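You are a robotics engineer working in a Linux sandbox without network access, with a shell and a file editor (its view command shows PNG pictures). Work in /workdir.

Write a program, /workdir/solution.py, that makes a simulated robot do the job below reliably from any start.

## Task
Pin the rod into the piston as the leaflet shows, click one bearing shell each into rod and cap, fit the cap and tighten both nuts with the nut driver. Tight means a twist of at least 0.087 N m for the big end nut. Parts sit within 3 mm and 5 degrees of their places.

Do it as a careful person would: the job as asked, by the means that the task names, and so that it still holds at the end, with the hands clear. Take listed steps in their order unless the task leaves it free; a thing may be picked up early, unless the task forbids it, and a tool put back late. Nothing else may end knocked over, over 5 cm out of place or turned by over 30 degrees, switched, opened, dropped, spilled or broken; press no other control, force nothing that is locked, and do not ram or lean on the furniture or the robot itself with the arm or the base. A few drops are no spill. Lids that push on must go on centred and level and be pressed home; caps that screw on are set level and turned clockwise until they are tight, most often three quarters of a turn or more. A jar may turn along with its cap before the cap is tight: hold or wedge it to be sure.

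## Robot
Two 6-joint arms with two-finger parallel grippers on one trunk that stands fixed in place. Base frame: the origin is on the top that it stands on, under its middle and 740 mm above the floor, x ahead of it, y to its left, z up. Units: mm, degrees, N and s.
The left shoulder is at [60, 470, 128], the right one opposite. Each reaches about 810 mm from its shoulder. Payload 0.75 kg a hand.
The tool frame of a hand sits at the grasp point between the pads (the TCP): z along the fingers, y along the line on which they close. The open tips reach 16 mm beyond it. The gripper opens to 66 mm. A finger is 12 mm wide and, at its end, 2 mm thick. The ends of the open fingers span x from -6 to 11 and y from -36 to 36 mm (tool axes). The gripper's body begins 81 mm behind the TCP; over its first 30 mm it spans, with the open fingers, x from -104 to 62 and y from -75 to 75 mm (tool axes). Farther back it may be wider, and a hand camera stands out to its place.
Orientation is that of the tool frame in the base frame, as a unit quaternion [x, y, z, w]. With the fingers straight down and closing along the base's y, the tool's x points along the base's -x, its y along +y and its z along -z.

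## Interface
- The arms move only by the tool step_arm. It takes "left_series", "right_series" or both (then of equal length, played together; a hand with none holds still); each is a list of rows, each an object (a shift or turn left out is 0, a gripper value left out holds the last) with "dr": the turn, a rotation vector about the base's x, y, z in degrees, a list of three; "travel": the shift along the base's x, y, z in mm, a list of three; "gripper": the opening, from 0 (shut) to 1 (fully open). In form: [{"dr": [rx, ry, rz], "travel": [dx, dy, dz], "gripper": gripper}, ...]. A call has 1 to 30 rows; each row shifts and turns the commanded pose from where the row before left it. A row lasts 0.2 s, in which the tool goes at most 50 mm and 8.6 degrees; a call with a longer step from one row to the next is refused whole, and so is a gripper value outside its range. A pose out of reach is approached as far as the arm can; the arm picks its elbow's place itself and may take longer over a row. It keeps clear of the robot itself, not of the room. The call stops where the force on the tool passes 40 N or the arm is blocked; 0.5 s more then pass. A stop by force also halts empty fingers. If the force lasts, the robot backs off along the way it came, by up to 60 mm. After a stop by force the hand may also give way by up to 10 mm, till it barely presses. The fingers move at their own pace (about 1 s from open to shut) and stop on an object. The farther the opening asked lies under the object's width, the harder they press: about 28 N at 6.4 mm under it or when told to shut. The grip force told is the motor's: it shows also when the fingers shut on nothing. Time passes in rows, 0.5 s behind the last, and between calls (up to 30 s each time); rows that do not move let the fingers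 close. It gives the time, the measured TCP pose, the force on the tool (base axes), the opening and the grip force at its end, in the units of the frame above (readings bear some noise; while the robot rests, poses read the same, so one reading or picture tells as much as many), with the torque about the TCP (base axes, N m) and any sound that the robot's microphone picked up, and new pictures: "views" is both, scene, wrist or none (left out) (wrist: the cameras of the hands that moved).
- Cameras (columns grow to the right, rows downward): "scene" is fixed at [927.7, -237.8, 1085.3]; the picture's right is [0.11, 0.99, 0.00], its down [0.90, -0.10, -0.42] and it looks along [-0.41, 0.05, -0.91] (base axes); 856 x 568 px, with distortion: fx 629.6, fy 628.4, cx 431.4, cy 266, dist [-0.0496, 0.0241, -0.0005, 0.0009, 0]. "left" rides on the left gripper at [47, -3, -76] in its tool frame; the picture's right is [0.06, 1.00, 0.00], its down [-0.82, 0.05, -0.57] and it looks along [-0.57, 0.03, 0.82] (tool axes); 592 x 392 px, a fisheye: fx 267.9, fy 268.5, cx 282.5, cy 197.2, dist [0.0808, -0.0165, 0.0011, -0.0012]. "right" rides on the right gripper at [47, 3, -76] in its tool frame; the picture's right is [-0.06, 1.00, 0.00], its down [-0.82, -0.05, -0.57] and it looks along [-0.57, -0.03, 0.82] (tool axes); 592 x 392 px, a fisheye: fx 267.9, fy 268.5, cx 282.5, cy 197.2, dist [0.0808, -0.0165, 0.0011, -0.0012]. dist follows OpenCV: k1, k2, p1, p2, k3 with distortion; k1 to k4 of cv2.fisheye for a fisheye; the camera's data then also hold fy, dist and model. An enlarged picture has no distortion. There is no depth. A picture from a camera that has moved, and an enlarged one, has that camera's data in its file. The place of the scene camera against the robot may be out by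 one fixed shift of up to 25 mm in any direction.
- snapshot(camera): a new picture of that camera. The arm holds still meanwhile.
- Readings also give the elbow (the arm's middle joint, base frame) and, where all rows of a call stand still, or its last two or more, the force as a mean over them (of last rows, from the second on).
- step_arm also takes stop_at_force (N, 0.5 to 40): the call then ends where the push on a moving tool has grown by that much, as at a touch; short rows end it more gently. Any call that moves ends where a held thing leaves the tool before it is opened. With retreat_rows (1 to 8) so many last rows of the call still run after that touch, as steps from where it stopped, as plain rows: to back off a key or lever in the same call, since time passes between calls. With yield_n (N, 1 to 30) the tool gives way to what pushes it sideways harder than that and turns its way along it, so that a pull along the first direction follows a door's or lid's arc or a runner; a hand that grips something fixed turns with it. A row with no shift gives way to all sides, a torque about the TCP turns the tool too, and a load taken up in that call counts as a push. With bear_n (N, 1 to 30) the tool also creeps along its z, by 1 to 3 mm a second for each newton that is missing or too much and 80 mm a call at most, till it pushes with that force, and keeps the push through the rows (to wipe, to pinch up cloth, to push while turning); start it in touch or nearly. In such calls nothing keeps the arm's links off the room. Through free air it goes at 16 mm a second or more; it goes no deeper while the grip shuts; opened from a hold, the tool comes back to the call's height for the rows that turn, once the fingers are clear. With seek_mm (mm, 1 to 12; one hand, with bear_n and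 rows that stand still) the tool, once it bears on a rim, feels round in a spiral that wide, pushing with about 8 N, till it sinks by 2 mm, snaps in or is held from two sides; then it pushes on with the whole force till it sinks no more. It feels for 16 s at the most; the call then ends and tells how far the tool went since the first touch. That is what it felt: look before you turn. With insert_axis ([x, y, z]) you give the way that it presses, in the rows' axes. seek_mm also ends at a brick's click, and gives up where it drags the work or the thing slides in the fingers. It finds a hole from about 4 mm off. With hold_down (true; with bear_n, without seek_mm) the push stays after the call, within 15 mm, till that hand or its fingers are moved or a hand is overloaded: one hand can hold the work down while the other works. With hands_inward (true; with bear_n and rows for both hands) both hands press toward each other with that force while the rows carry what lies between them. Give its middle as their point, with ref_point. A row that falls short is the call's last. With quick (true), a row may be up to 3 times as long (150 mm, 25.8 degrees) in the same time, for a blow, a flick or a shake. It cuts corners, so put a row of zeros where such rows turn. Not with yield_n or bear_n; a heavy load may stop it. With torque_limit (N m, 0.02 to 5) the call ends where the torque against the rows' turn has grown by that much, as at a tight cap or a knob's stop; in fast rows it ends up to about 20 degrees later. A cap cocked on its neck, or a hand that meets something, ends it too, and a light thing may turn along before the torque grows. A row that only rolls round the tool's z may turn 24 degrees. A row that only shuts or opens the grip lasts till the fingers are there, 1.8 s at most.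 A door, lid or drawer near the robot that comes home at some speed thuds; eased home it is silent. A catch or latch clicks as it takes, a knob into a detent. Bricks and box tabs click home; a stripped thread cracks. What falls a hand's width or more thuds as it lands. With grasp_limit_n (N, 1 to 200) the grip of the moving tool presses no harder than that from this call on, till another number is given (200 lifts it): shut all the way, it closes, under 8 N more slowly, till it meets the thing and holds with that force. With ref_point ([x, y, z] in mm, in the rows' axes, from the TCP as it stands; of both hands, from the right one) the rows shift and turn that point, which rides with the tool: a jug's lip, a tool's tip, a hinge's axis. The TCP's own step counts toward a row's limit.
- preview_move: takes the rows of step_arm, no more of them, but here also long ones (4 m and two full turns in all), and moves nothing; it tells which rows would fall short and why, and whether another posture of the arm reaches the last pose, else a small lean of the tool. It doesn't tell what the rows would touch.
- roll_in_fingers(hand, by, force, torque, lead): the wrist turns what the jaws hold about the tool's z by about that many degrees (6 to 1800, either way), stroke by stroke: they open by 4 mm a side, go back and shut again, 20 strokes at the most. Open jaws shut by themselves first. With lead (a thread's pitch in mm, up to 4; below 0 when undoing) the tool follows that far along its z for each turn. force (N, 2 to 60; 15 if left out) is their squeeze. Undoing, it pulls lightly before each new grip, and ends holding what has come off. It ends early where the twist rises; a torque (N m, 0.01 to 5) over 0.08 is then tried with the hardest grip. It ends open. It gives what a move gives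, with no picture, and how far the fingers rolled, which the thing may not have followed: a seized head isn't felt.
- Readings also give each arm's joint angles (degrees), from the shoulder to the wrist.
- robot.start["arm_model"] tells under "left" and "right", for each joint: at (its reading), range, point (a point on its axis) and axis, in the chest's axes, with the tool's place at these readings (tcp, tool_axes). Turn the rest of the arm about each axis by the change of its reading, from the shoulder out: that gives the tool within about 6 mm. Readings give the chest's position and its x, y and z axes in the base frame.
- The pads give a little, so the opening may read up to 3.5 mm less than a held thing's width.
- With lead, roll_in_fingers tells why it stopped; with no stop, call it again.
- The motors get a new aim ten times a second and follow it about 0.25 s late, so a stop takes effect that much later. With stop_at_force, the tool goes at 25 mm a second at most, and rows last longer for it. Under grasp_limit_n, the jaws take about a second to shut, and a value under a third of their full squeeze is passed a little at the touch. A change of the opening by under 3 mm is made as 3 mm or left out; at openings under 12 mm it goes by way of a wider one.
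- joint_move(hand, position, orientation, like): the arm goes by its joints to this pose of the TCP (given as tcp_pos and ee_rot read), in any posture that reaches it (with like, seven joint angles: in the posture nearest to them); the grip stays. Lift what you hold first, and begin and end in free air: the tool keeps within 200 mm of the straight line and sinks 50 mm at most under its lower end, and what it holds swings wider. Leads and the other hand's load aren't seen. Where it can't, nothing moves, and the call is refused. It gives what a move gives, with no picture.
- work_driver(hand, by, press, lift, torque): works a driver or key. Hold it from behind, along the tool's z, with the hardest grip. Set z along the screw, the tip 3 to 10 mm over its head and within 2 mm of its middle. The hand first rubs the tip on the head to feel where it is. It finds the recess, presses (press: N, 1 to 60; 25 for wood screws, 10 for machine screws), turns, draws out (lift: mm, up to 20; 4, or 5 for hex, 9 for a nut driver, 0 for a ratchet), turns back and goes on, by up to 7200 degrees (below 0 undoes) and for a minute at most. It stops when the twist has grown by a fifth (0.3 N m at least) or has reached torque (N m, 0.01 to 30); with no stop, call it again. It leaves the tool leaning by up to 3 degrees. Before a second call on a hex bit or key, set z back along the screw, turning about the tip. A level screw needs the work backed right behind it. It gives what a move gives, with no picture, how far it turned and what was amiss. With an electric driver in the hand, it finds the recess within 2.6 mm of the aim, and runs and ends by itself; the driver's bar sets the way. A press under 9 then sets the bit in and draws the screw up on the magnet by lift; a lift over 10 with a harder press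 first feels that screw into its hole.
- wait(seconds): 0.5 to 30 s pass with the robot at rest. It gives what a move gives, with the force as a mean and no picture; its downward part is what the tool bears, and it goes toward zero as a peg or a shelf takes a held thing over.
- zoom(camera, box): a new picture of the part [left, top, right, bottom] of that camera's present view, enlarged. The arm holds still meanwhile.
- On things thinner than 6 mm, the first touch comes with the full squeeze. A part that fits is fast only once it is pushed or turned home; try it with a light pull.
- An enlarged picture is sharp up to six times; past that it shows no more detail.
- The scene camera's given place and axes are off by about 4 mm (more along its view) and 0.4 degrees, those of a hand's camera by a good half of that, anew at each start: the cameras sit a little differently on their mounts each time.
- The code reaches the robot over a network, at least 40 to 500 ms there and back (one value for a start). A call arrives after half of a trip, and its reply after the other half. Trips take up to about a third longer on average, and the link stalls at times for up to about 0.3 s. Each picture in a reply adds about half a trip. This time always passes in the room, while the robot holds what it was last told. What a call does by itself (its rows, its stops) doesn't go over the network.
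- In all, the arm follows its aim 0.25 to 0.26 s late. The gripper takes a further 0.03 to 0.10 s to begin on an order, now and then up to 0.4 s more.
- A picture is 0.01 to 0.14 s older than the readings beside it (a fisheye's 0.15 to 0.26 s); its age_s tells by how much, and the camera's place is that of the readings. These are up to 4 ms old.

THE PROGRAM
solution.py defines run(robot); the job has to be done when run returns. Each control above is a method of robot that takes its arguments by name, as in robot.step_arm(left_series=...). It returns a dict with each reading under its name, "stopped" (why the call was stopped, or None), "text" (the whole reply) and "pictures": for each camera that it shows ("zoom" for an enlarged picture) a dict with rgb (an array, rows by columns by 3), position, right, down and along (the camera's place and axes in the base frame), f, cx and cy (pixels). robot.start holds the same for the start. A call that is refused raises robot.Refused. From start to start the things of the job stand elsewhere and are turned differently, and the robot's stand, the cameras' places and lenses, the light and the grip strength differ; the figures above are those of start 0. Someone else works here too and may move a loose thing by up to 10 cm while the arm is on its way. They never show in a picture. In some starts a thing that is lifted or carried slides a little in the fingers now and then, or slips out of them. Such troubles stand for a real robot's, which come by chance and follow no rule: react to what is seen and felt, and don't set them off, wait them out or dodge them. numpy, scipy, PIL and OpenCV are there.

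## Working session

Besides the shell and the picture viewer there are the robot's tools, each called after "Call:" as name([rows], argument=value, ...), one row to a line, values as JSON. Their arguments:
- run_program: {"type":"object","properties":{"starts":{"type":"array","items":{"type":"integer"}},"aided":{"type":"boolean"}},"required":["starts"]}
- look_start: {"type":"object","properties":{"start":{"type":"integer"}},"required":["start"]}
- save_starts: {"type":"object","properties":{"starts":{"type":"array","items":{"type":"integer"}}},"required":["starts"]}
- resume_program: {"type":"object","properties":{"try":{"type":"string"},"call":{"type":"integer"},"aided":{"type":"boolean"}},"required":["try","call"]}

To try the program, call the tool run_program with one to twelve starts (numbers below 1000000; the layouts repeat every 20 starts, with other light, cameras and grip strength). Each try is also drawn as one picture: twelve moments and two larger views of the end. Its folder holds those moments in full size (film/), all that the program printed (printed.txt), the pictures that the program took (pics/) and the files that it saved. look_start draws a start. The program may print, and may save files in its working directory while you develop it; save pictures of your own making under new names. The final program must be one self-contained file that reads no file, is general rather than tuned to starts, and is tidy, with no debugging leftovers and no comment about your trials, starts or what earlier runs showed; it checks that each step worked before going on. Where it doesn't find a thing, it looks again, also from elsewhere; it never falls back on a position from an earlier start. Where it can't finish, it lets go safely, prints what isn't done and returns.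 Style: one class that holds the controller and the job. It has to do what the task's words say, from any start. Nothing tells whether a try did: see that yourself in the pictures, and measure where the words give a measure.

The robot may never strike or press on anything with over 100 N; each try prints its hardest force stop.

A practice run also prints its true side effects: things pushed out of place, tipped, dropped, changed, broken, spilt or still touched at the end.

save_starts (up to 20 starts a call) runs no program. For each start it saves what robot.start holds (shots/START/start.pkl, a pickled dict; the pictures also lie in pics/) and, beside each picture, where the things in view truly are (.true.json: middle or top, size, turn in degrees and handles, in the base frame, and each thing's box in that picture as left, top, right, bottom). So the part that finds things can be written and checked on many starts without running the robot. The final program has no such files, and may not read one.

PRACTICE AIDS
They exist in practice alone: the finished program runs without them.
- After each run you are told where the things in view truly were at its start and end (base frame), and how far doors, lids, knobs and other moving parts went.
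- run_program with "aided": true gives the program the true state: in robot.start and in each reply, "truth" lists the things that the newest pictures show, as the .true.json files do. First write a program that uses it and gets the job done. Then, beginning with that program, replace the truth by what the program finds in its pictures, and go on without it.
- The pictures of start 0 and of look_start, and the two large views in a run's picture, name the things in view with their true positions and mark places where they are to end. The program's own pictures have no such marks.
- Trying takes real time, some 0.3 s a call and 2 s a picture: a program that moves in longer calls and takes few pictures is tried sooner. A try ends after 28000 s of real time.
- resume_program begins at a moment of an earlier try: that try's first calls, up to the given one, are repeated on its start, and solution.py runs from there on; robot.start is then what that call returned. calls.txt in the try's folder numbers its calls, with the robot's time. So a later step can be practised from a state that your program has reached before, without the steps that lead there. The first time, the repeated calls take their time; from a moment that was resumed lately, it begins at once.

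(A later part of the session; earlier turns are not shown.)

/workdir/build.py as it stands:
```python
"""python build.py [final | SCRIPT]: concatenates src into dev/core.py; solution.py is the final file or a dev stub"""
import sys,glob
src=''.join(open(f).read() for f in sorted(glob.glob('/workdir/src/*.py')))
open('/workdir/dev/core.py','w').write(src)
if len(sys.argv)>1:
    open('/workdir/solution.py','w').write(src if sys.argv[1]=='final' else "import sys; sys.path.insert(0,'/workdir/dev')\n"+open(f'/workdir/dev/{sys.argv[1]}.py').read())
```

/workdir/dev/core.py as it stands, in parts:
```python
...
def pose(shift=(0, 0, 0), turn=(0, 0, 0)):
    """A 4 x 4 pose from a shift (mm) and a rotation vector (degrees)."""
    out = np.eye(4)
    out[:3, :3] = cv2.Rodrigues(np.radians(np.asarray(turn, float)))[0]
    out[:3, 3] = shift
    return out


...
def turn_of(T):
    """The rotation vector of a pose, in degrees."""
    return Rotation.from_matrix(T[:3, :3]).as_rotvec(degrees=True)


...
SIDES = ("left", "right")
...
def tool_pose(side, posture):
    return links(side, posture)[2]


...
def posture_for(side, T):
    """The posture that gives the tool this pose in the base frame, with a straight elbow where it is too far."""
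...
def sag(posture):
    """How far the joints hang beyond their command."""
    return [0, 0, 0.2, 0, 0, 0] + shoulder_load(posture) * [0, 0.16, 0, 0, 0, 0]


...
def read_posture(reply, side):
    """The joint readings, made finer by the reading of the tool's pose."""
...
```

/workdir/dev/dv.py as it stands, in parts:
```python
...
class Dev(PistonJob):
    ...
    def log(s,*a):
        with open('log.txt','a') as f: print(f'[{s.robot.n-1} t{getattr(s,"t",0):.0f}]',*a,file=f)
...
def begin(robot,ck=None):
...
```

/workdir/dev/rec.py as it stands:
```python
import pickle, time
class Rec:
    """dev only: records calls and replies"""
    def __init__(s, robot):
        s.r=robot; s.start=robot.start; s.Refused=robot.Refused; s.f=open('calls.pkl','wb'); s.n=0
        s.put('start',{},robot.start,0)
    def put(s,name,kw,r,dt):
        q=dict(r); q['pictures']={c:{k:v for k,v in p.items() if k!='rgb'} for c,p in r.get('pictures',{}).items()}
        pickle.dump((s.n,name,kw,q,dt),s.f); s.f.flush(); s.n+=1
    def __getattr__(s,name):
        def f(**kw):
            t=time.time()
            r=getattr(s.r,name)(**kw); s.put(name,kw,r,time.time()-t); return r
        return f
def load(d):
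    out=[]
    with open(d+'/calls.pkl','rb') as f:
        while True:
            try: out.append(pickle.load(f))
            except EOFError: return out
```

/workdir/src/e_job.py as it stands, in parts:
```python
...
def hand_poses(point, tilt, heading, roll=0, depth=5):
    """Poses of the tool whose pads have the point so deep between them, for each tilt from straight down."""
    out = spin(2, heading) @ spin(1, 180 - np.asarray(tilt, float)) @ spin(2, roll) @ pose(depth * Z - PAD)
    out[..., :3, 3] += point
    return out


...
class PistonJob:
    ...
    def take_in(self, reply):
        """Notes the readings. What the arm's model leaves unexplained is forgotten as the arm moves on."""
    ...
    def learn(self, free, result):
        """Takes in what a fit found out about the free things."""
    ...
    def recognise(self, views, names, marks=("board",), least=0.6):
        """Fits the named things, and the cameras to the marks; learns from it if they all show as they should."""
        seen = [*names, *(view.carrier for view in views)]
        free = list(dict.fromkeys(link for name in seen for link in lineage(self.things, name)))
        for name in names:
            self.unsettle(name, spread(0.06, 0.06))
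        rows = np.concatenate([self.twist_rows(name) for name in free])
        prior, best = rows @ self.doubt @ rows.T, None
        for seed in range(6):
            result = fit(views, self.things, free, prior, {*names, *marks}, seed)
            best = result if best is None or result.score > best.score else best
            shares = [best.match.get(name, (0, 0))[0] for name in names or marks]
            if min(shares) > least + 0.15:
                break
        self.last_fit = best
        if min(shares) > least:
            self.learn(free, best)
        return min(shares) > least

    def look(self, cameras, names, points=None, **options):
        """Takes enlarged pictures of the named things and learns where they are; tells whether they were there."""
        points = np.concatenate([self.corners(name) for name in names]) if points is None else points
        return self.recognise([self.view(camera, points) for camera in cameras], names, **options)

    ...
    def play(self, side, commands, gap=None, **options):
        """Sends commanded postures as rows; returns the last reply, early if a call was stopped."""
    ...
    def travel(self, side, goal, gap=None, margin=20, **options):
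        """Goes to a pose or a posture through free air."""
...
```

```bash
cd /workdir; cut -c1-260 runs/012_start0/log.txt
```

```text
[5 t15] look ['left camera'] FAIL {'board': (0.89, 520), 'shell 1': (0.5, 1), 'piston': (0.79, 67), 'cap': (0.95, 104), 'driver': (0.69, 53), 'pin': (0.55, 6)} 1.3s
[5 t15]       left [ 4.61 -4.92 -1.98  0.27  1.21  2.52]
[7 t21] look ['left camera'] FAIL {'board': (0.92, 564), 'piston': (0.84, 120), 'cap': (0.97, 102), 'driver': (0.72, 41), 'pin': (0.5, 8)} 1.3s
[7 t21]       left [ 8.37 -4.7  -1.55  1.14  2.67  4.34]
[9 t27] look ['left camera'] FAIL {'cap': (0.76, 94), 'piston': (0.44, 55), 'driver': (0.22, 16), 'board': (0.6, 426)} 1.3s
[9 t27]       left [-1.33 -8.92  5.94  0.55  3.27  3.52]
[11 t31] look ['left camera'] FAIL {'board': (0.89, 590), 'shell 1': (1.0, 2), 'piston': (0.75, 89), 'cap': (0.97, 132), 'driver': (0.72, 67), 'pin': (0.8, 8)} 1.3s
[11 t31]       left [ 3.52 -4.88 -1.92  0.91  0.9   2.55]
[11 t31] left offsets [0. 0. 0. 0. 0. 0.] base [548.23  23.94   0.     0.     0.     0.34] cam [ 47.93  -5.   -76.53]
[14 t41] look ['right camera'] ok {'board': (0.81, 537), 'rod': (0.9, 172), 'shell 1': (0.83, 39), 'piston': (0.72, 28), 'cap': (0.74, 20), 'driver': (0.77, 24), 'shell 2': (0.75, 56), 'pin': (0.75, 24)} 1.3s
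[14 t41]       right [ 6.82 -1.28 -4.6  -2.23  1.09 -1.17]
[16 t46] look ['right camera'] FAIL {'board': (0.82, 547), 'rod': (0.85, 169), 'shell 1': (0.73, 46), 'cap': (0.74, 26), 'driver': (0.91, 30), 'shell 2': (0.67, 66), 'pin': (0.5, 11)} 0.7s
[16 t46]       right [-0.31 -0.7  -0.14  0.18 -0.33 -0.11]
[18 t54] look ['right camera'] FAIL {'board': (0.88, 713), 'rod': (0.86, 199), 'shell 1': (0.64, 7), 'piston': (0.7, 119), 'cap': (0.75, 6), 'shell 2': (0.89, 40), 'pin': (0.83, 5)} 0.9s
[18 t54]       right [ 0.05  1.01  1.3  -0.21  0.44 -0.34]
[20 t58] look ['right camera'] FAIL {'board': (0.87, 724), 'rod': (0.9, 165), 'shell 1': (0.5, 1), 'piston': (0.68, 119), 'cap': (0.8, 69), 'driver': (0.2, 1), 'shell 2': (0.94, 45)} 0.7s
[20 t58]       right [ 0.36  0.29  1.62  0.03  0.41 -0.14]
[20 t58] right offsets [ 0.19 -0.05 -0.03  0.27  2.23 -1.1 ] base [545.31  33.31  -0.49  -0.01  -0.     0.1 ] cam [ 46.09   2.2  -74.66]
[21 t64] checkpoint cal
[28 t78] settle left 1.37 in 6
[29 t82] after glide [-0.96 -0.75 -1.39 -0.15  0.12 -0.03] settled [-1.06  0.45 -0.13 -0.47 -0.5   0.1 ] 3s [-0.81  0.04 -0.46] bias [ 0.1  -0.13 -0.13 -0.53 -0.14  0.35] play [-0.    0.02 -0.03  0.03  0.1   0.05]
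[33 t91] settle left 0.37 in 3
[34 t94] after glide [-0.03 -2.12  1.27  0.09  0.29 -0.04] settled [ 0.31 -0.19  0.06 -0.51  0.23 -0.1 ] 3s [ 0.54 -0.28 -0.1 ] bias [ 0.2  -0.2   0.07 -0.6  -0.22  0.57] play [ 0.05 -0.06 -0.11  0.06  0.03  0.08]
[41 t108] settle left 1.40 in 6
[42 t112] after glide [ 2.51  1.15  1.47  0.09  0.43 -0.02] settled [-1.27  0.04 -0.21  0.35 -0.34 -0.04] 3s [-1.18  0.08 -0.51] bias [ 0.14 -0.32  0.13 -0.55 -0.38  0.46] play [ 0.08  0.   -0.07  0.04  0.15  0.02]
[49 t126] settle left 1.06 in 6
[50 t130] after glide [-2.24 -1.32 -0.79  0.3  -0.44  0.  ] settled [ 0.94  0.17  0.47  0.29 -0.32 -0.18] 3s [0.62 0.31 0.11] bias [ 0.15 -0.29 -0.   -0.21 -0.26  0.35] play [ 0.07 -0.01 -0.11  0.05  0.09  0.03]
[57 t143] settle left 1.00 in 6
[58 t147] after glide [ 0.84  2.15 -0.52 -0.08 -0.    0.  ] settled [ 0.84 -0.6  -0.22  0.7  -0.49 -0.16] 3s [ 0.16 -0.56 -0.47] bias [ 0.05 -0.23 -0.22 -0.18 -0.3   0.2 ] play [ 0.02 -0.04 -0.21 -0.01 -0.04 -0.04]
[65 t162] settle left 1.25 in 6
[66 t166] after glide [-1.27  1.4  -1.24 -0.34 -0.22 -0.04] settled [-1.03 -0.16 -0.67  0.15  0.04  0.23] 3s [-1.37 -0.29 -1.18] bias [ 0.04 -0.16 -0.12 -0.39 -0.23  0.15] play [ 0.03 -0.01 -0.17  0.08 -0.    0.05]
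[69 t172] settle left 0.33 in 2
[70 t176] after glide [-1.26 -1.42  0.71 -0.09 -0.22 -0.19] settled [ 0.19 -0.31 -0.06 -0.46  0.18  0.26] 3s [ 0.02 -0.23 -0.28] bias [ 0.13 -0.2  -0.03 -0.47 -0.12  0.31] play [-0.01  0.01 -0.12  0.13  0.01  0.12]
[71 t179] settle left 0.43 in 0
[72 t183] after glide [ 0.26  0.24  0.17  0.11  0.19 -0.23] settled [ 0.26  0.24  0.17  0.11  0.19 -0.23] 3s [0.21 0.18 0.07] bias [ 0.1  -0.24  0.04 -0.34 -0.23  0.28] play [ 0.   -0.   -0.16  0.13  0.06  0.12]
[73 t183] look ['left camera'] FAIL {'shell 2': (0.92, 11), 'board': (0.9, 166), 'rod': (0.88, 77), 'shell 1': (0.92, 23)} 0.5s
[73 t183]       left [ 2.89 -1.02 -2.46  0.16  0.66  2.83]
[81 t204] settle right 1.26 in 6
[82 t208] after glide [ 1.57  3.67  0.41 -0.45  0.3   0.1 ] settled [-0.06  0.06 -1.06  0.77  0.46  0.15] 3s [-0.75  0.3  -1.36] bias [ 0.31 -0.07 -0.3  -0.26 -0.35  0.42] play [-0.04  0.07 -0.09 -0.02  0.05 -0.  ]
[89 t222] settle right 0.89 in 6
[90 t226] after glide [ 0.59  1.24  0.59 -0.02  0.13 -0.35] settled [0.1  0.84 0.33 0.08 0.25 0.13] 3s [0.05 0.85 0.25] bias [ 0.25 -0.07  0.04 -0.48 -0.5   0.92] play [-0.01  0.07 -0.16  0.13 -0.08 -0.01]
[97 t240] settle right 0.88 in 6
[98 t244] after glide [-0.34 -0.88  0.5  -0.05 -0.4   0.26] settled [-0.42  0.49 -0.4  -0.36 -0.31 -0.04] 3s [-0.14  0.41 -0.42] bias [ 0.31 -0.08 -0.04 -0.91 -0.27  0.99] play [ 0.02  0.08 -0.2  -0.01 -0.08  0.01]
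[105 t259] settle right 0.72 in 6
[106 t263] after glide [ 1.19 -0.23  1.18  0.45  0.2   0.1 ] settled [0.47 0.46 0.36 0.59 0.02 0.05] 3s [ 0.62  0.52 -0.1 ] bias [ 0.24 -0.13 -0.49 -0.3   0.07  0.34] play [-0.02  0.05 -0.15  0.13 -0.1   0.09]
[113 t277] settle right 8.47 in 6
[114 t281] after glide [-1.86 -0.26 -2.88 -0.01 -0.16 -0.37] settled [-7.71 -1.58 -3.26  0.17  0.69 -0.21] 3s [-7.26 -1.39 -3.1 ] bias [ 0.27 -0.17 -0.09 -0.17 -0.43  0.4 ] play [-0.03 -0.1  -0.21 -0.01 -0.1  -0.06]
[121 t296] settle right 1.31 in 6
[122 t300] after glide [-2.25  1.2  -1.5  -0.45 -0.52  0.09] settled [ 1.3   0.04 -0.03 -0.07 -0.1   0.23] 3s [ 0.61 -0.13 -0.39] bias [ 0.28 -0.02 -0.26 -0.6  -0.02  0.66] play [-0.02 -0.02 -0.15  0.13 -0.02  0.12]
[129 t316] settle right 0.95 in 6
[130 t320] after glide [ 1.22  1.36 -0.   -0.02  0.52  0.17] settled [-0.26  0.89 -0.22  0.19  0.07 -0.11] 3s [-0.34  0.99 -0.41] bias [ 0.22 -0.02 -0.22 -0.41 -0.14  0.57] play [ 0.01 -0.02 -0.17  0.01 -0.01  0.01]
[137 t334] settle right 1.51 in 6
[138 t338] after glide [-0.99  0.32  0.3  -0.18 -0.03 -0.17] settled [-1.27  0.44 -0.69 -0.15  0.14 -0.24] 3s [-0.94  0.36 -0.65] bias [ 0.22 -0.08 -0.03 -0.35 -0.25  0.76] play [ 0.01  0.01 -0.13 -0.03 -0.03  0.04]
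[139 t338] look ['right camera'] FAIL {'cap': (0.93, 26), 'driver': (0.9, 36), 'board': (0.8, 231)} 0.3s
[139 t338]       right [ 0.42 -1.39 -0.12  0.08  0.14 -0.14]
```

```bash
cd /workdir/dev; cat > t_set.py <<'E'
from tools import *
import sys
np.set_printoptions(precision=2,suppress=True,linewidth=220,floatmode='fixed',sign=' ')
def trace(d):
    C=load(d); st=C[0][3]; cmd={}; q={}
    for s in SIDES: q[s]=read_posture(st,s); cmd[s]=tool_pose(s,q[s]-sag(q[s]))
    for n,name,kw,r,dt in C[1:]:
        for s in SIDES:
            rows=kw.get(s+'_series'); 
            if 'left_tcp_pos' not in r: continue
            Q=[posture_for(s,cmd[s])]
            for row in rows or []:
                cmd[s]=pose(cmd[s][:3,3]+row.get('travel',0*X),turn_of(pose(turn=row.get('dr',0*X))@cmd[s])); Q.append(posture_for(s,cmd[s]))
            q1=read_posture(r,s)
            if rows: yield n,s,np.array(Q),q[s],q1,r
            q[s]=q1
if __name__=='__main__':
  a,b=int(sys.argv[2]),int(sys.argv[3])
  for n,s,Q,q0,q1,r in trace(sys.argv[1]):
    if a<=n<=b: print(n,s[0],len(Q)-1,'want',Q[-1]-Q[0],'lead',Q[-2]-Q[-1],'got',q1-q0,'off',q1-Q[-1]-sag(q1))
E
python t_set.py ../runs/012_start0 100 130
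```

```text
100 r 4 want [ 0.09  0.08 -0.35 -0.47  0.43  0.44] lead [ 0.01  0.01 -0.25  0.04  0.14 -0.03] got [ 0.01 -0.02 -0.01 -0.08  0.08 -0.01] off [-0.23  0.11  0.39  0.36 -0.08 -0.51]
101 r 4 want [ 0.02 -0.01 -0.10  0.02  0.08 -0.01] lead [-0.01 -0.00 -0.30  0.11  0.20 -0.09] got [ 0.01 -0.02 -0.07 -0.11  0.13  0.17] off [-0.24  0.11  0.42  0.22 -0.04 -0.33]
102 r 4 want [-0.00 -0.02 -0.01  0.09 -0.09 -0.03] lead [ 0.01  0.01 -0.36  0.14  0.00 -0.12] got [ 0.03 -0.04 -0.44 -0.02  0.30 -0.00] off [-0.20  0.10 -0.00  0.11  0.35 -0.31]
103 r 4 want [ 0.03 -0.03  0.17 -0.05 -0.04 -0.00] lead [ 0.01  0.01  0.27  0.19 -0.22 -0.15] got [ 0.07 -0.04  0.84 -0.08 -0.69  0.10] off [-0.16  0.09  0.66  0.08 -0.30 -0.21]
104 r 4 want [ 0.07 -0.04 -0.10 -0.28  0.00  0.17] lead [ 0.00 -0.00 -0.20 -0.24  0.15  0.21] got [ 0.01 -0.01 -0.25 -0.03  0.45  0.03] off [-0.22  0.12  0.51  0.33  0.15 -0.35]
105 r 4 want [ 0.02 -0.02 -0.01 -0.11 -0.13  0.05] lead [-0.00  0.01 -0.25 -0.25 -0.11  0.20] got [ 0.00 -0.02  0.05 -0.05 -0.44  0.05] off [-0.24  0.12  0.57  0.38 -0.16 -0.34]
107 r 14 want [ -2.16  -3.60   5.18   8.63  -2.70 -10.13] lead [-0.14 -0.88  0.30  0.28 -0.12 -0.23] got [ -2.24  -3.89   4.96   8.63  -2.37 -10.56] off [-0.31 -0.21  0.49  0.39  0.12 -0.77]
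108 r 4 want [-0.04  0.14  0.01  0.31 -0.04 -0.18] lead [-0.01  0.80 -0.01  0.27 -0.14  0.10] got [-0.00  0.47 -0.22  0.59  0.17 -0.13] off [-0.27  0.11  0.27  0.66  0.33 -0.73]
109 r 4 want [-0.00  0.07 -0.21 -0.19  0.10  0.08] lead [-0.01 -0.01  0.02 -0.15 -0.21  0.14] got [-0.00 -0.02  0.01  0.06 -0.03 -0.15] off [-0.27  0.02  0.49  0.91  0.20 -0.95]
110 r 4 want [-0.01 -0.03  0.02 -0.15  0.03 -0.05] lead [ 0.00 -0.00  0.00 -0.27 -0.00  0.24] got [ 0.00 -0.05 -0.22 -0.40  0.35  0.13] off [-0.26 -0.00  0.26  0.66  0.52 -0.78]
111 r 4 want [ 0.01  0.05 -0.22 -0.17  0.36  0.21] lead [ 0.00  0.78 -0.00 -0.26 -0.01  0.24] got [ 0.00  0.07 -0.63 -0.60  0.63  0.67] off [-0.26  0.01 -0.16  0.23  0.79 -0.32]
112 r 4 want [ 0.00  0.28 -0.66 -0.09  0.82  0.30] lead [-0.00  0.79  0.00  0.18  0.21  0.15] got [ 0.03  0.63 -0.75 -0.08  0.70  0.49] off [-0.23  0.36 -0.25  0.24  0.67 -0.12]
113 r 4 want [ 0.03  0.20 -0.90 -0.39  1.00  0.26] lead [ 0.01 -0.00 -0.28 -0.25  0.12  0.03] got [-0.02 -0.02 -1.22 -0.80  0.86  0.39] off [-0.28  0.14 -0.57 -0.17  0.53  0.01]
115 r 18 want [  4.83   0.74   2.65 -17.24  -8.86  21.70] lead [ 0.12  0.72  0.21 -0.10 -0.10  0.04] got [  4.78   0.58   3.29 -16.01  -9.32  20.59] off [-0.31 -0.06  0.21  1.05 -0.03 -1.10]
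116 r 4 want [-0.02  0.06  0.06 -0.14 -0.02 -0.10] lead [ 0.00  0.76  0.01 -0.25  0.11  0.19] got [ 0.00  0.11  0.02 -0.35  0.24  0.18] off [-0.28 -0.01  0.17  0.85  0.23 -0.82]
117 r 4 want [ 0.01  0.01  0.02 -0.14 -0.00  0.13] lead [-0.01  0.79  0.01 -0.23 -0.01  0.20] got [-0.02  0.00  0.14 -0.26  0.06  0.12] off [-0.30 -0.03  0.29  0.73  0.28 -0.83]
118 r 4 want [-0.02 -0.03  0.13  0.03 -0.16 -0.04] lead [-0.01 -0.01  0.02  0.03 -0.12 -0.03] got [ 0.03 -0.00  0.02 -0.28 -0.39  0.31] off [-0.26  0.01  0.18  0.41  0.05 -0.48]
119 r 4 want [ 0.03 -0.01  0.03 -0.18  0.04  0.31] lead [-0.00  0.02 -0.01  0.26  0.09 -0.00] got [-0.01 -0.01  0.39 -0.00 -0.24  0.30] off [-0.30  0.01  0.53  0.59 -0.22 -0.48]
120 r 4 want [-0.02 -0.00  0.17  0.05 -0.24  0.07] lead [ 0.00  0.00 -0.21  0.26 -0.01 -0.24] got [ 0.02 -0.00 -0.03 -0.00  0.12 -0.02] off [-0.26  0.01  0.33  0.54  0.14 -0.57]
121 r 4 want [ 0.03 -0.01 -0.12 -0.06  0.13 -0.03] lead [-0.00  0.01 -0.26  0.00  0.00 -0.24] got [-0.00 -0.04 -0.13  0.11  0.22 -0.06] off [-0.29 -0.03  0.32  0.72  0.23 -0.59]
123 r 23 want [ -5.16   1.98  -5.05  23.63   9.31 -29.53] lead [-0.12  0.81 -0.25  0.26  0.16 -0.24] got [ -4.97   2.09  -5.18  23.01   9.64 -28.89] off [-0.11  0.02  0.16  0.08  0.54  0.04]
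124 r 4 want [ 0.09  0.01 -0.07 -0.61 -0.15  0.40] lead [ 0.01  0.01 -0.01 -0.29 -0.09  0.03] got [ 0.03 -0.01 -0.00 -0.71 -0.33  0.11] off [-0.18  0.01  0.22 -0.01  0.36 -0.25]
125 r 4 want [ 0.03 -0.00  0.00  0.01 -0.07  0.17] lead [ 0.01 -0.00 -0.00  0.15 -0.13  0.27] got [ 0.00 -0.04  0.17  0.79 -0.27 -0.39] off [-0.21 -0.03  0.39  0.76  0.16 -0.80]
126 r 4 want [ 0.01 -0.04  0.18 -0.11 -0.24 -0.02] lead [-0.00 -0.00 -0.01 -0.07 -0.08  0.24] got [-0.01  0.03 -0.15 -0.92 -0.08  0.66] off [-0.24  0.04  0.07 -0.05  0.33 -0.13]
127 r 4 want [-0.02  0.01 -0.14  0.12  0.24  0.12] lead [ 0.00  0.01 -0.02  0.08  0.12 -0.17] got [ 0.00 -0.00 -0.01  0.03 -0.01  0.11] off [-0.22  0.02  0.19 -0.14  0.07 -0.14]
128 r 4 want [ 0.00 -0.01 -0.00  0.15  0.09 -0.07] lead [-0.00 -0.00 -0.00  0.14  0.17 -0.20] got [ 0.01 -0.03  0.09  0.81  0.10 -0.73] off [-0.21  0.00  0.28  0.53  0.08 -0.80]
129 r 4 want [ 0.00 -0.03  0.09 -0.14 -0.07 -0.13] lead [ 0.00  0.00 -0.01 -0.08  0.01  0.11] got [-0.00 -0.02 -0.00 -0.06  0.06  0.03] off [-0.22  0.01  0.19  0.61  0.21 -0.65]
```

```bash
cd /workdir/dev; cat > t_set2.py <<'E'
from t_set import *
for d in ('011_start2','011_start4'):
  T=list(trace('../runs/'+d))
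  for side in SIDES:
    L=[x for x in T if x[1]==side]
    for i,(n,s,Q,q0,q1,r) in enumerate(L):
        if len(Q)==6 and i+12<len(L):
            o=[L[i+k] for k in (0,1,4,8,12)]
            print(n,s[0],'q',q1.round(0),*[ (x[4]-x[2][-1]-sag(x[4])) for x in o[::2]])
E
python t_set2.py | cut -c1-200; ls ../runs/00[5-8]*; cat t_ctl5.py t_noise.py | head -50
```

```text
3 l q [-14.00 -16.00  88.00  -7.00  93.00   2.00] [ 0.20 -0.39  0.94 -0.16 -0.38  0.20] [ 0.22 -0.27  0.68 -0.15 -0.26  0.20] [ 0.30 -0.12  0.31 -0.12 -0.11  0.18]
16 l q [-15.00 -17.00  89.00  -9.00  91.00  -0.00] [ 0.48  0.60 -0.02 -0.00  0.35  0.60] [ 0.46  0.52  0.10 -0.01  0.27  0.59] [ 0.36  0.24  0.33 -0.10  0.13  0.55]
31 l q [-23.00  29.00  53.00  22.00  62.00 -28.00] [ 0.12 -0.92  0.70 -0.79 -0.24 -0.02] [ 0.13 -0.86  0.61 -0.75 -0.19 -0.00] [ 0.21 -0.59  0.32 -0.67 -0.11  0.08]
44 l q [-25.00  29.00  54.00  20.00  61.00 -30.00] [ 0.38  1.09 -0.75 -0.44  0.69  0.79] [ 0.36  1.00 -0.68 -0.46  0.62  0.77] [ 0.27  0.38 -0.47 -0.53  0.57  0.77]
59 l q [ -8.00   7.00 100.00 -59.00  41.00  83.00] [ 0.09 -0.54  0.54 -0.07  0.33  0.20] [ 0.10 -0.46  0.40 -0.09  0.39  0.37] [ 0.22 -0.25  0.13 -0.07  0.50  0.37]
72 l q [-10.00   6.00 101.00 -61.00  38.00  80.00] [ 0.46  0.95 -0.41  0.45  0.67  0.16] [ 0.43  0.84 -0.28  0.44  0.58  0.16] [ 0.32  0.40 -0.04  0.37  0.44  0.05]
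3 r q [ 17.00 -16.00  87.00  11.00  93.00   3.00] [-0.49 -0.51  0.76 -0.03 -0.17 -0.41] [-0.48 -0.42  0.57  0.02 -0.07 -0.45] [-0.41 -0.21  0.27  0.08  0.06 -0.39]
16 r q [ 16.00 -17.00  89.00   9.00  91.00   1.00] [-0.04  0.66 -0.10  0.15  0.18 -0.18] [-0.12  0.41  0.17  0.11  0.20 -0.28] [-0.22  0.04  0.48  0.11  0.01 -0.28]
31 r q [ 26.00  30.00  53.00 -18.00  63.00  32.00] [-0.30 -0.76  0.52  0.11 -0.25 -0.31] [-0.27 -0.66  0.32  0.11 -0.15 -0.31] [-0.20 -0.38  0.02  0.20  0.00 -0.31]
44 r q [ 25.00  29.00  54.00 -20.00  61.00  30.00] [-0.05  1.06 -0.54  0.55  0.48 -0.25] [-0.08  0.95 -0.43  0.55  0.43 -0.26] [-0.11  0.33 -0.24  0.42  0.32 -0.24]
59 r q [ 11.00   7.00 100.00  63.00  40.00 -77.00] [-0.25 -0.71  0.62 -0.67 -0.05  0.11] [-0.25 -0.66  0.49 -0.66  0.02  0.14] [-0.14 -0.36  0.16 -0.55  0.10  0.21]
72 r q [ 10.00   7.00 101.00  61.00  39.00 -80.00] [-0.17  1.13 -0.54 -0.34  0.94  0.08] [-0.17  0.88 -0.33 -0.45  0.49  0.05] [-0.15  0.39 -0.09 -0.41  0.31  0.08]
3 l q [-13.00 -16.00  87.00  -9.00  93.00   3.00] [-0.36 -0.40  0.91  0.25 -0.33 -0.62] [-0.34 -0.38  0.79  0.26 -0.30 -0.62] [-0.24 -0.17  0.52  0.35 -0.25 -0.51]
16 l q [-14.00 -17.00  89.00 -11.00  91.00   1.00] [-0.17  0.52 -0.07  0.74  0.29 -0.13] [-0.18  0.32  0.20  0.54  0.08 -0.08] [-0.16 -0.01  0.54  0.45 -0.12 -0.12]
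31 l q [-24.00  29.00  54.00  22.00  61.00 -28.00] [-0.29 -0.62  0.37 -0.14  0.35 -0.60] [-0.28 -0.54  0.21 -0.14  0.40 -0.58] [-0.22 -0.24 -0.16 -0.07  0.51 -0.49]
44 l q [-26.00  28.00  56.00  20.00  59.00 -30.00] [ 0.08  1.05 -0.28  0.24  0.27  0.04] [ 0.08  0.91 -0.12  0.16  0.16  0.03] [ 0.03  0.28  0.19  0.10 -0.00  0.01]
59 l q [ -9.00   9.00  97.00 -57.00  45.00  81.00] [-0.67 -0.60  0.84  0.27 -0.85 -0.47] [-0.51 -0.53  0.58  0.38 -0.63 -0.49] [-0.43 -0.29  0.24  0.43 -0.49 -0.47]
72 l q [-10.00   8.00  98.00 -59.00  43.00  79.00] [-0.26  1.12 -0.49  0.96 -0.24 -0.34] [-0.28  0.99 -0.34  0.97 -0.29 -0.34] [-0.35  0.47 -0.07  0.82 -0.41 -0.34]
3 r q [ 17.00 -16.00  87.00  12.00  93.00   3.00] [-0.59 -0.55  0.85  0.08 -0.26 -0.46] [-0.39 -0.43  0.62  0.07 -0.09 -0.25] [-0.30 -0.25  0.34  0.07  0.00 -0.24]
16 r q [ 15.00 -17.00  89.00  10.00  90.00   0.00] [-0.39  0.65 -0.01  0.56  0.16 -0.47] [-0.43  0.57  0.11  0.58  0.08 -0.49] [-0.50  0.22  0.36  0.56 -0.10 -0.53]
31 r q [ 26.00  29.00  53.00 -18.00  63.00  33.00] [-0.21 -0.84  0.58  0.34 -0.23 -0.13] [-0.18 -0.75  0.39  0.38 -0.14 -0.13] [-0.17 -0.48  0.12  0.46 -0.03 -0.14]
44 r q [ 25.00  29.00  55.00 -20.00  60.00  30.00] [-0.14  0.88 -0.11  0.84  0.07 -0.38] [-0.15  0.74  0.07  0.78 -0.00 -0.36] [-0.24  0.14  0.28  0.77 -0.19 -0.41]
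59 r q [ 11.00   8.00  99.00  63.00  41.00 -78.00] [-0.34 -0.55  0.59 -0.41 -0.07 -0.43] [-0.31 -0.53  0.47 -0.31 -0.04 -0.40] [-0.21 -0.28  0.26 -0.22  0.06 -0.31]
72 r q [ 10.00   7.00 101.00  61.00  39.00 -81.00] [-0.07  1.00 -0.17  0.27  0.33 -0.61] [-0.13  0.89 -0.15  0.04  0.35 -0.50] [-0.24  0.47 -0.11 -0.02  0.38 -0.49]
../runs/005_start14:
calls.pkl
calls.txt
film
film.png
pics
printed.txt
solution.py

../runs/005_start8:
calls.pkl
calls.txt
film
film.png
pics
printed.txt
solution.py

../runs/006_start0:
calls.pkl
calls.txt
film
film.png
pics
printed.txt
solution.py

../runs/006_start1:
calls.pkl
calls.txt
film
film.png
pics
printed.txt
solution.py

../runs/007_start0:
calls.pkl
calls.txt
film
film.png
pics
printed.txt
solution.py

../runs/008_start0:
calls.pkl
calls.txt
film
film.png
pics
printed.txt
solution.py
from t_err2 import *
for side in SIDES:
    C=[c for c in load('/workdir/runs/007_start0') if c[0]>0][-36:]
    for k,nm in enumerate(('1 row','1 row+3','6 rows')):
        P=[read_pose(c[3],side) for c in C[12*k:12*k+12]]
        D=np.array([np.r_[b[:3,3]-a[:3,3],turn_of(b@inv(a))] for a,b in zip(P[1:],P[3:])]); print(side,nm,np.round(C[12*k+2][2][side+'_series'][0]['travel'],1),'sd/sqrt2',D.std(0)/1.414)
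    C=[c for c in load('/workdir/runs/008_start0') if c[0]>0][-84:]
    for k in range(7):
        c=C[12*k+2:12*k+12]; P=[read_pose(x[3],side) for x in c]
        D=np.array([np.r_[b[:3,3]-a[:3,3],turn_of(b@inv(a))] for a,b in zip(P[2:],P[3:])]); rows=c[0][2][side+'_series']
        print(side,rows[0]['travel'][1],len(rows),'mean',D.mean(0),'sd',D.std(0))
        if k in(2,4,6): print('      y',D[:,1])
from t_err2 import *
for s in (0,5,13):
    A=pickle.load(open(f'err_{s}.pkl','rb')); P={p['call']:(p,r) for p,name,kw,r in runpics(f'/workdir/runs/010_start{s}')[3:]}
    for side in SIDES:
        D=[d for d in A if d['side']==side and d['name']!='zoom' and d['m']>.7 and np.trace(d['cov'][:3,:3])<.35]; o=[]
        for mode in ('joints','tcp','picture'):
            DD=[]
            for d in D:
                p,r=P[d['call']]
                q=d['q'] if mode=='joints' else posture_for(side,read_pose(r,side) if mode=='tcp' else camera_pose(p)@inv(CAMERA_MOUNTS[side]))
                DD.append(dict(d,q=q))
            x=solve(DD,s,side,SIG['+base']); E=np.array([twist_of(inv(d['T'])@predict(x,s,side,d['q'])) for d in DD]); o.append(np.sqrt((E**2).mean(0)))
        print(s,side,len(D),*o)
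for s,side in((0,'right'),(13,'left')):
    for p,name,kw,r in runpics(f'/workdir/runs/010_start{s}')[3:]:
        if p['cam']==side and name!='zoom':
            T=camera_pose(p)@inv(CAMERA_MOUNTS[side]); print(p['call'],p['age_s'],len(kw[side+'_series']),twist_of(inv(read_pose(r,side))@T),twist_of(inv(read_pose(r,side))@tool_pose(side,read_posture(r,side)))[:3])
    break
```

```bash
cd /workdir; python - <<'E'
import re
s=open('src/e_job.py').read()
old=s[s.index("            shares = [best.match"):s.index("    def look(")]
new='''            met = np.array([best.match.get(name, (0, 0)) for name in names or marks])
            share = met[:, 0].min() if names else met[:, 1].sum() / max(sum(met[:, 1] / met[:, 0].clip(0.01)), 1)
            if share > least + 0.15:
                break
        self.last_fit = best
        if share > least:
            self.learn(free, best)
        return share > least

'''
open('src/e_job.py','w').write(s.replace(old,new))
E
cat > dev/x2.py <<'E'
from dv import *
def jm(J,side,q):
    T=tool_pose(side,q); r=J.robot.joint_move(hand=side,position=T[:3,3].tolist(),orientation=Rotation.from_matrix(T[:3,:3]).as_quat().tolist(),like=J.reply[side+'_joint angles'])
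    J.take_in(r); J.arms[side].command=T; return r
def run(robot):
    J=begin(robot,'/workdir/runs/012_start0/ck_cal.pkl'); side='right'; a=J.arms[side]
    J.travel(side,hand_poses((0,-100,240),55,45)); q0=posture_for(side,a.command); J.log('q0',q0)
    d=np.array([1,2,-1.5,1.5,1.5,1.5])
    for k in range(12):
        q=q0+d*(k%2); r=jm(J,side,q); J.log('jm',k%2,a.posture-q-sag(q),J.reply[side+'_tcp_pos'])
        if k==0: J.log(r['text'][-400:])
    for k in range(10):
        q=q0+d*(1+0.03*(k+1)); r=jm(J,side,q); J.log('inc',a.posture-q-sag(q),J.reply[side+'_tcp_pos'])
    for k in range(12):
        q=q0+d*(k%2); J.play(side,np.linspace(posture_for(side,a.command),q,5)[1:]); J.log('rows',k%2,a.posture-q-sag(q),J.reply[side+'_tcp_pos'])
    for k in range(12):
        q=q0+d*(k%2); J.play(side,np.linspace(posture_for(side,a.command),q,5)[1:],stop_at_force=40); J.log('slow',k%2,a.posture-q-sag(q),J.reply[side+'_tcp_pos'])
E
python build.py x2
```

```text
(no output)
```

Call:
resume_program(try="012_start0", call=21)

```text
start 0: the program ran to its end; ended at 136 s after 47 calls; force stops 0; side effects: none; picture: runs/013_start0/film.png
truly, at the start (base frame, mm): forged piston rod middle [485.0, -130.0, 100.0], turned 90.0 degrees; wrist pin middle [615.0, -120.0, 35.0], turned 90.0 degrees; big end cap middle [485.0, 190.0, 34.0], turned 90.0 degrees; bearing shell middle [615.0, -240.0, 35.0], turned 90.0 degrees; bearing shell middle [515.0, -240.0, 35.0], turned 90.0 degrees; big end nut middle [395.0, 108.0, 20.0], turned 117.0 degrees; big end nut middle [457.0, 264.0, 20.0], turned -54.0 degrees; mailer leaflet middle [233.0, -860.0, 173.0], turned 90.0 degrees; piston leaflet middle [243.0, -34.0, 133.0], turned 90.0 degrees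; stubby nut driver middle [575.0, 310.0, 64.0], turned 90.0 degrees; piston parts board middle [535.0, 30.0, 81.0], turned 90.0 degrees; slipper piston middle [555.0, 30.0, 41.0], turned 90.0 degrees; cylinder head leaflet middle [27.0, -860.0, 173.0], turned 90.0 degrees
truly, at the end (base frame, mm): forged piston rod middle [485.0, -130.0, 100.0], turned 90.0 degrees; wrist pin middle [615.0, -120.0, 35.0], turned 90.0 degrees; big end cap middle [485.0, 190.0, 34.0], turned 90.0 degrees; bearing shell middle [615.0, -240.0, 35.0], turned 90.0 degrees; bearing shell middle [515.0, -240.0, 35.0], turned 90.0 degrees; big end nut middle [395.0, 108.0, 20.0], turned 117.0 degrees; big end nut middle [457.0, 264.0, 20.0], turned -54.0 degrees; slipper piston middle [555.0, 30.0, 41.0], turned 90.0 degrees; piston parts board middle [535.0, 30.0, 81.0], turned 90.0 degrees; piston leaflet middle [243.0, -34.0, 133.0], turned 90.0 degrees; stubby nut driver middle [575.0, 310.0, 64.0], turned 90.0 degrees
```

```bash
cd /workdir; cut -c1-200 runs/013_start0/log.txt; head -30 runs/013_start0/calls.txt | tail -10
```

```text
[22 t68] q0 [ 37.97  19.48  73.34  11.1   28.91 -12.74]
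[23 t69] jm 0 [-0.3  -0.06  0.38  0.3   0.44 -0.64] [544.4, -71.6, 253.4]
[23 t69] 9, 429.8]
right_tcp_pos: [544.4, -71.6, 253.4]
right_ee_rot: [-0.33, 0.816, 0.18, 0.439]
right_ft_force: [1.6, 0.4, 0.1]
right_moment: [-0.03, 0.2, 0.06]
right_finger_gap: 66.0
right_gripper_force: 0.0
right_joint angles: [37.7, 20.8, 0.0, 73.9, 11.4, 29.3, -13.4]
right_elbow: [187.9, -371.0, 387.0]
chest position: [-0.2, -0.1, 128.3]
chest axes: [[1.0, 0.0, 0.0], [0.0, 1.0, 0.0], [0.0, 0.0, 1.0]]
[24 t70] jm 1 [-0.03 -1.02  0.73 -0.47  0.03  0.26] [536.5, -57.7, 248.2]
[25 t71] jm 0 [ 0.13  0.86 -0.19 -0.35  0.59  0.35] [544.3, -67.0, 247.2]
[26 t73] jm 1 [-0.01 -0.93  0.54 -0.69  0.21  0.47] [536.9, -57.5, 248.1]
[27 t74] jm 0 [ 0.09  0.99 -0.29  0.11  0.49  0.23] [544.8, -66.3, 247.1]
[28 t75] jm 1 [-0.16 -0.88  0.4  -0.09  0.3  -0.23] [537.3, -57.8, 248.7]
[29 t76] jm 0 [ 0.1   0.97 -0.27 -0.18  0.53  0.28] [544.8, -66.7, 247.0]
[30 t77] jm 1 [-0.21 -1.02  0.78  0.22 -0.01 -0.34] [537.1, -58.3, 248.1]
[31 t78] jm 0 [ 0.1   0.86 -0.15  0.    0.38 -0.05] [544.6, -66.6, 247.7]
[32 t80] jm 1 [-0.13 -1.04  0.78 -0.09 -0.02 -0.36] [536.8, -58.0, 248.2]
[33 t81] jm 0 [ 0.17  0.87 -0.29 -0.18  0.72  0.25] [543.8, -66.3, 247.7]
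[34 t82] jm 1 [-0.18 -0.86  0.3  -0.11  0.49 -0.16] [537.3, -57.9, 248.7]
[35 t83] inc [-0.19 -0.91  0.35 -0.06  0.31 -0.22] [537.4, -57.5, 249.0]
[36 t84] inc [-0.14 -0.94  0.38 -0.12  0.19 -0.07] [537.1, -56.8, 248.9]
[37 t85] inc [-0.17 -0.97  0.4  -0.17  0.14 -0.12] [537.1, -56.7, 248.8]
[38 t86] inc [-0.13 -0.92  0.44 -0.19  0.11  0.06] [536.8, -55.9, 247.6]
[39 t88] inc [-0.15 -0.97  0.48 -0.24  0.06  0.01] [536.8, -55.8, 247.6]
[40 t89] inc [-0.1  -0.95  0.49 -0.35 -0.01  0.19] [536.5, -55.1, 246.9]
[41 t90] inc [-0.11 -0.98  0.5  -0.39 -0.06  0.22] [536.5, -54.9, 246.9]
[42 t91] inc [-0.06 -0.94  0.51 -0.45 -0.11  0.38] [536.1, -53.9, 246.1]
[43 t92] inc [-0.06 -0.99  0.58 -0.5  -0.23  0.34] [536.1, -53.7, 246.0]
[44 t93] inc [-0.11 -1.1   0.63  0.38 -0.12 -0.57] [534.8, -52.8, 246.4]
[45 t95] rows 0 [ 0.05  0.76 -0.03  0.23  0.37 -0.04] [544.3, -67.0, 247.9]
[46 t97] rows 1 [-0.2  -1.31  1.17 -0.2  -0.28  0.07] [536.7, -59.5, 248.7]
[47 t98] rows 0 [ 0.22  0.79 -0.32 -0.27  0.72  0.14] [543.6, -66.1, 248.8]
[48 t100] rows 1 [-0.09 -0.98  0.48 -0.33  0.18  0.13] [537.0, -57.7, 249.3]
[49 t102] rows 0 [ 0.33  0.77 -0.14 -0.7   0.51  0.73] [543.3, -65.8, 248.0]
[50 t104] rows 1 [-0.27 -0.93  0.51  0.2   0.25 -0.26] [537.7, -58.5, 248.6]
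[51 t106] rows 0 [ 0.33  0.45  0.39 -0.47  0.    0.33] [542.4, -66.4, 248.7]
[52 t108] rows 1 [-0.27 -1.16  0.77  0.02  0.11 -0.14] [537.3, -59.3, 249.4]
[53 t109] rows 0 [ 0.03  0.81 -0.05  0.42  0.35 -0.35] [544.5, -66.8, 247.6]
[54 t111] rows 1 [-0.17 -1.22  1.18  0.08 -0.16 -0.44] [536.1, -58.8, 247.4]
[55 t113] rows 0 [ 0.24  0.69  0.07 -0.33  0.31  0.41] [543.4, -66.3, 247.9]
[56 t115] rows 1 [-0.14 -1.19  0.78 -0.28  0.21 -0.05] [536.4, -58.8, 249.2]
[57 t117] slow 0 [ 0.24  0.86 -0.06  0.02  0.19  0.13] [543.8, -65.4, 247.5]
[58 t118] slow 1 [-0.12 -0.86  0.41 -0.11  0.34 -0.25] [537.0, -57.5, 248.3]
[59 t120] slow 0 [ 0.06  0.57  0.03  0.03  0.35 -0.12] [544.0, -67.5, 249.5]
[60 t122] slow 1 [-0.25 -0.87  0.51 -0.08  0.03 -0.23] [538.3, -58.5, 248.4]
[61 t124] slow 0 [ 0.19  0.91 -0.14 -0.1   0.55  0.18] [543.7, -66.1, 246.5]
[62 t125] slow 1 [-0.21 -0.92  0.59  0.13  0.1  -0.35] [537.5, -58.1, 248.1]
[63 t127] slow 0 [0.12 0.46 0.16 0.2  0.28 0.06] [543.2, -67.1, 249.9]
[64 t129] slow 1 [-0.28 -0.95  0.52  0.01  0.12 -0.44] [538.1, -58.8, 249.0]
[65 t130] slow 0 [ 0.13  0.84 -0.07 -0.1   0.31  0.34] [544.3, -66.7, 247.4]
[66 t132] slow 1 [-0.19 -0.69  0.31  0.02  0.24 -0.25] [538.0, -57.5, 247.5]
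[67 t134] slow 0 [ 0.22  1.04 -0.47 -0.18  0.7   0.23] [544.1, -65.5, 247.3]
[68 t136] slow 1 [-0.22 -1.06  0.9  -0.01 -0.11 -0.48] [537.3, -58.9, 247.7]
21 63.5 s step_arm
22 68.0 s step_arm
23 69.2 s joint_move
24 70.3 s joint_move
25 71.4 s joint_move
26 72.6 s joint_move
27 73.7 s joint_move
28 74.9 s joint_move
29 76.1 s joint_move
30 77.2 s joint_move
```

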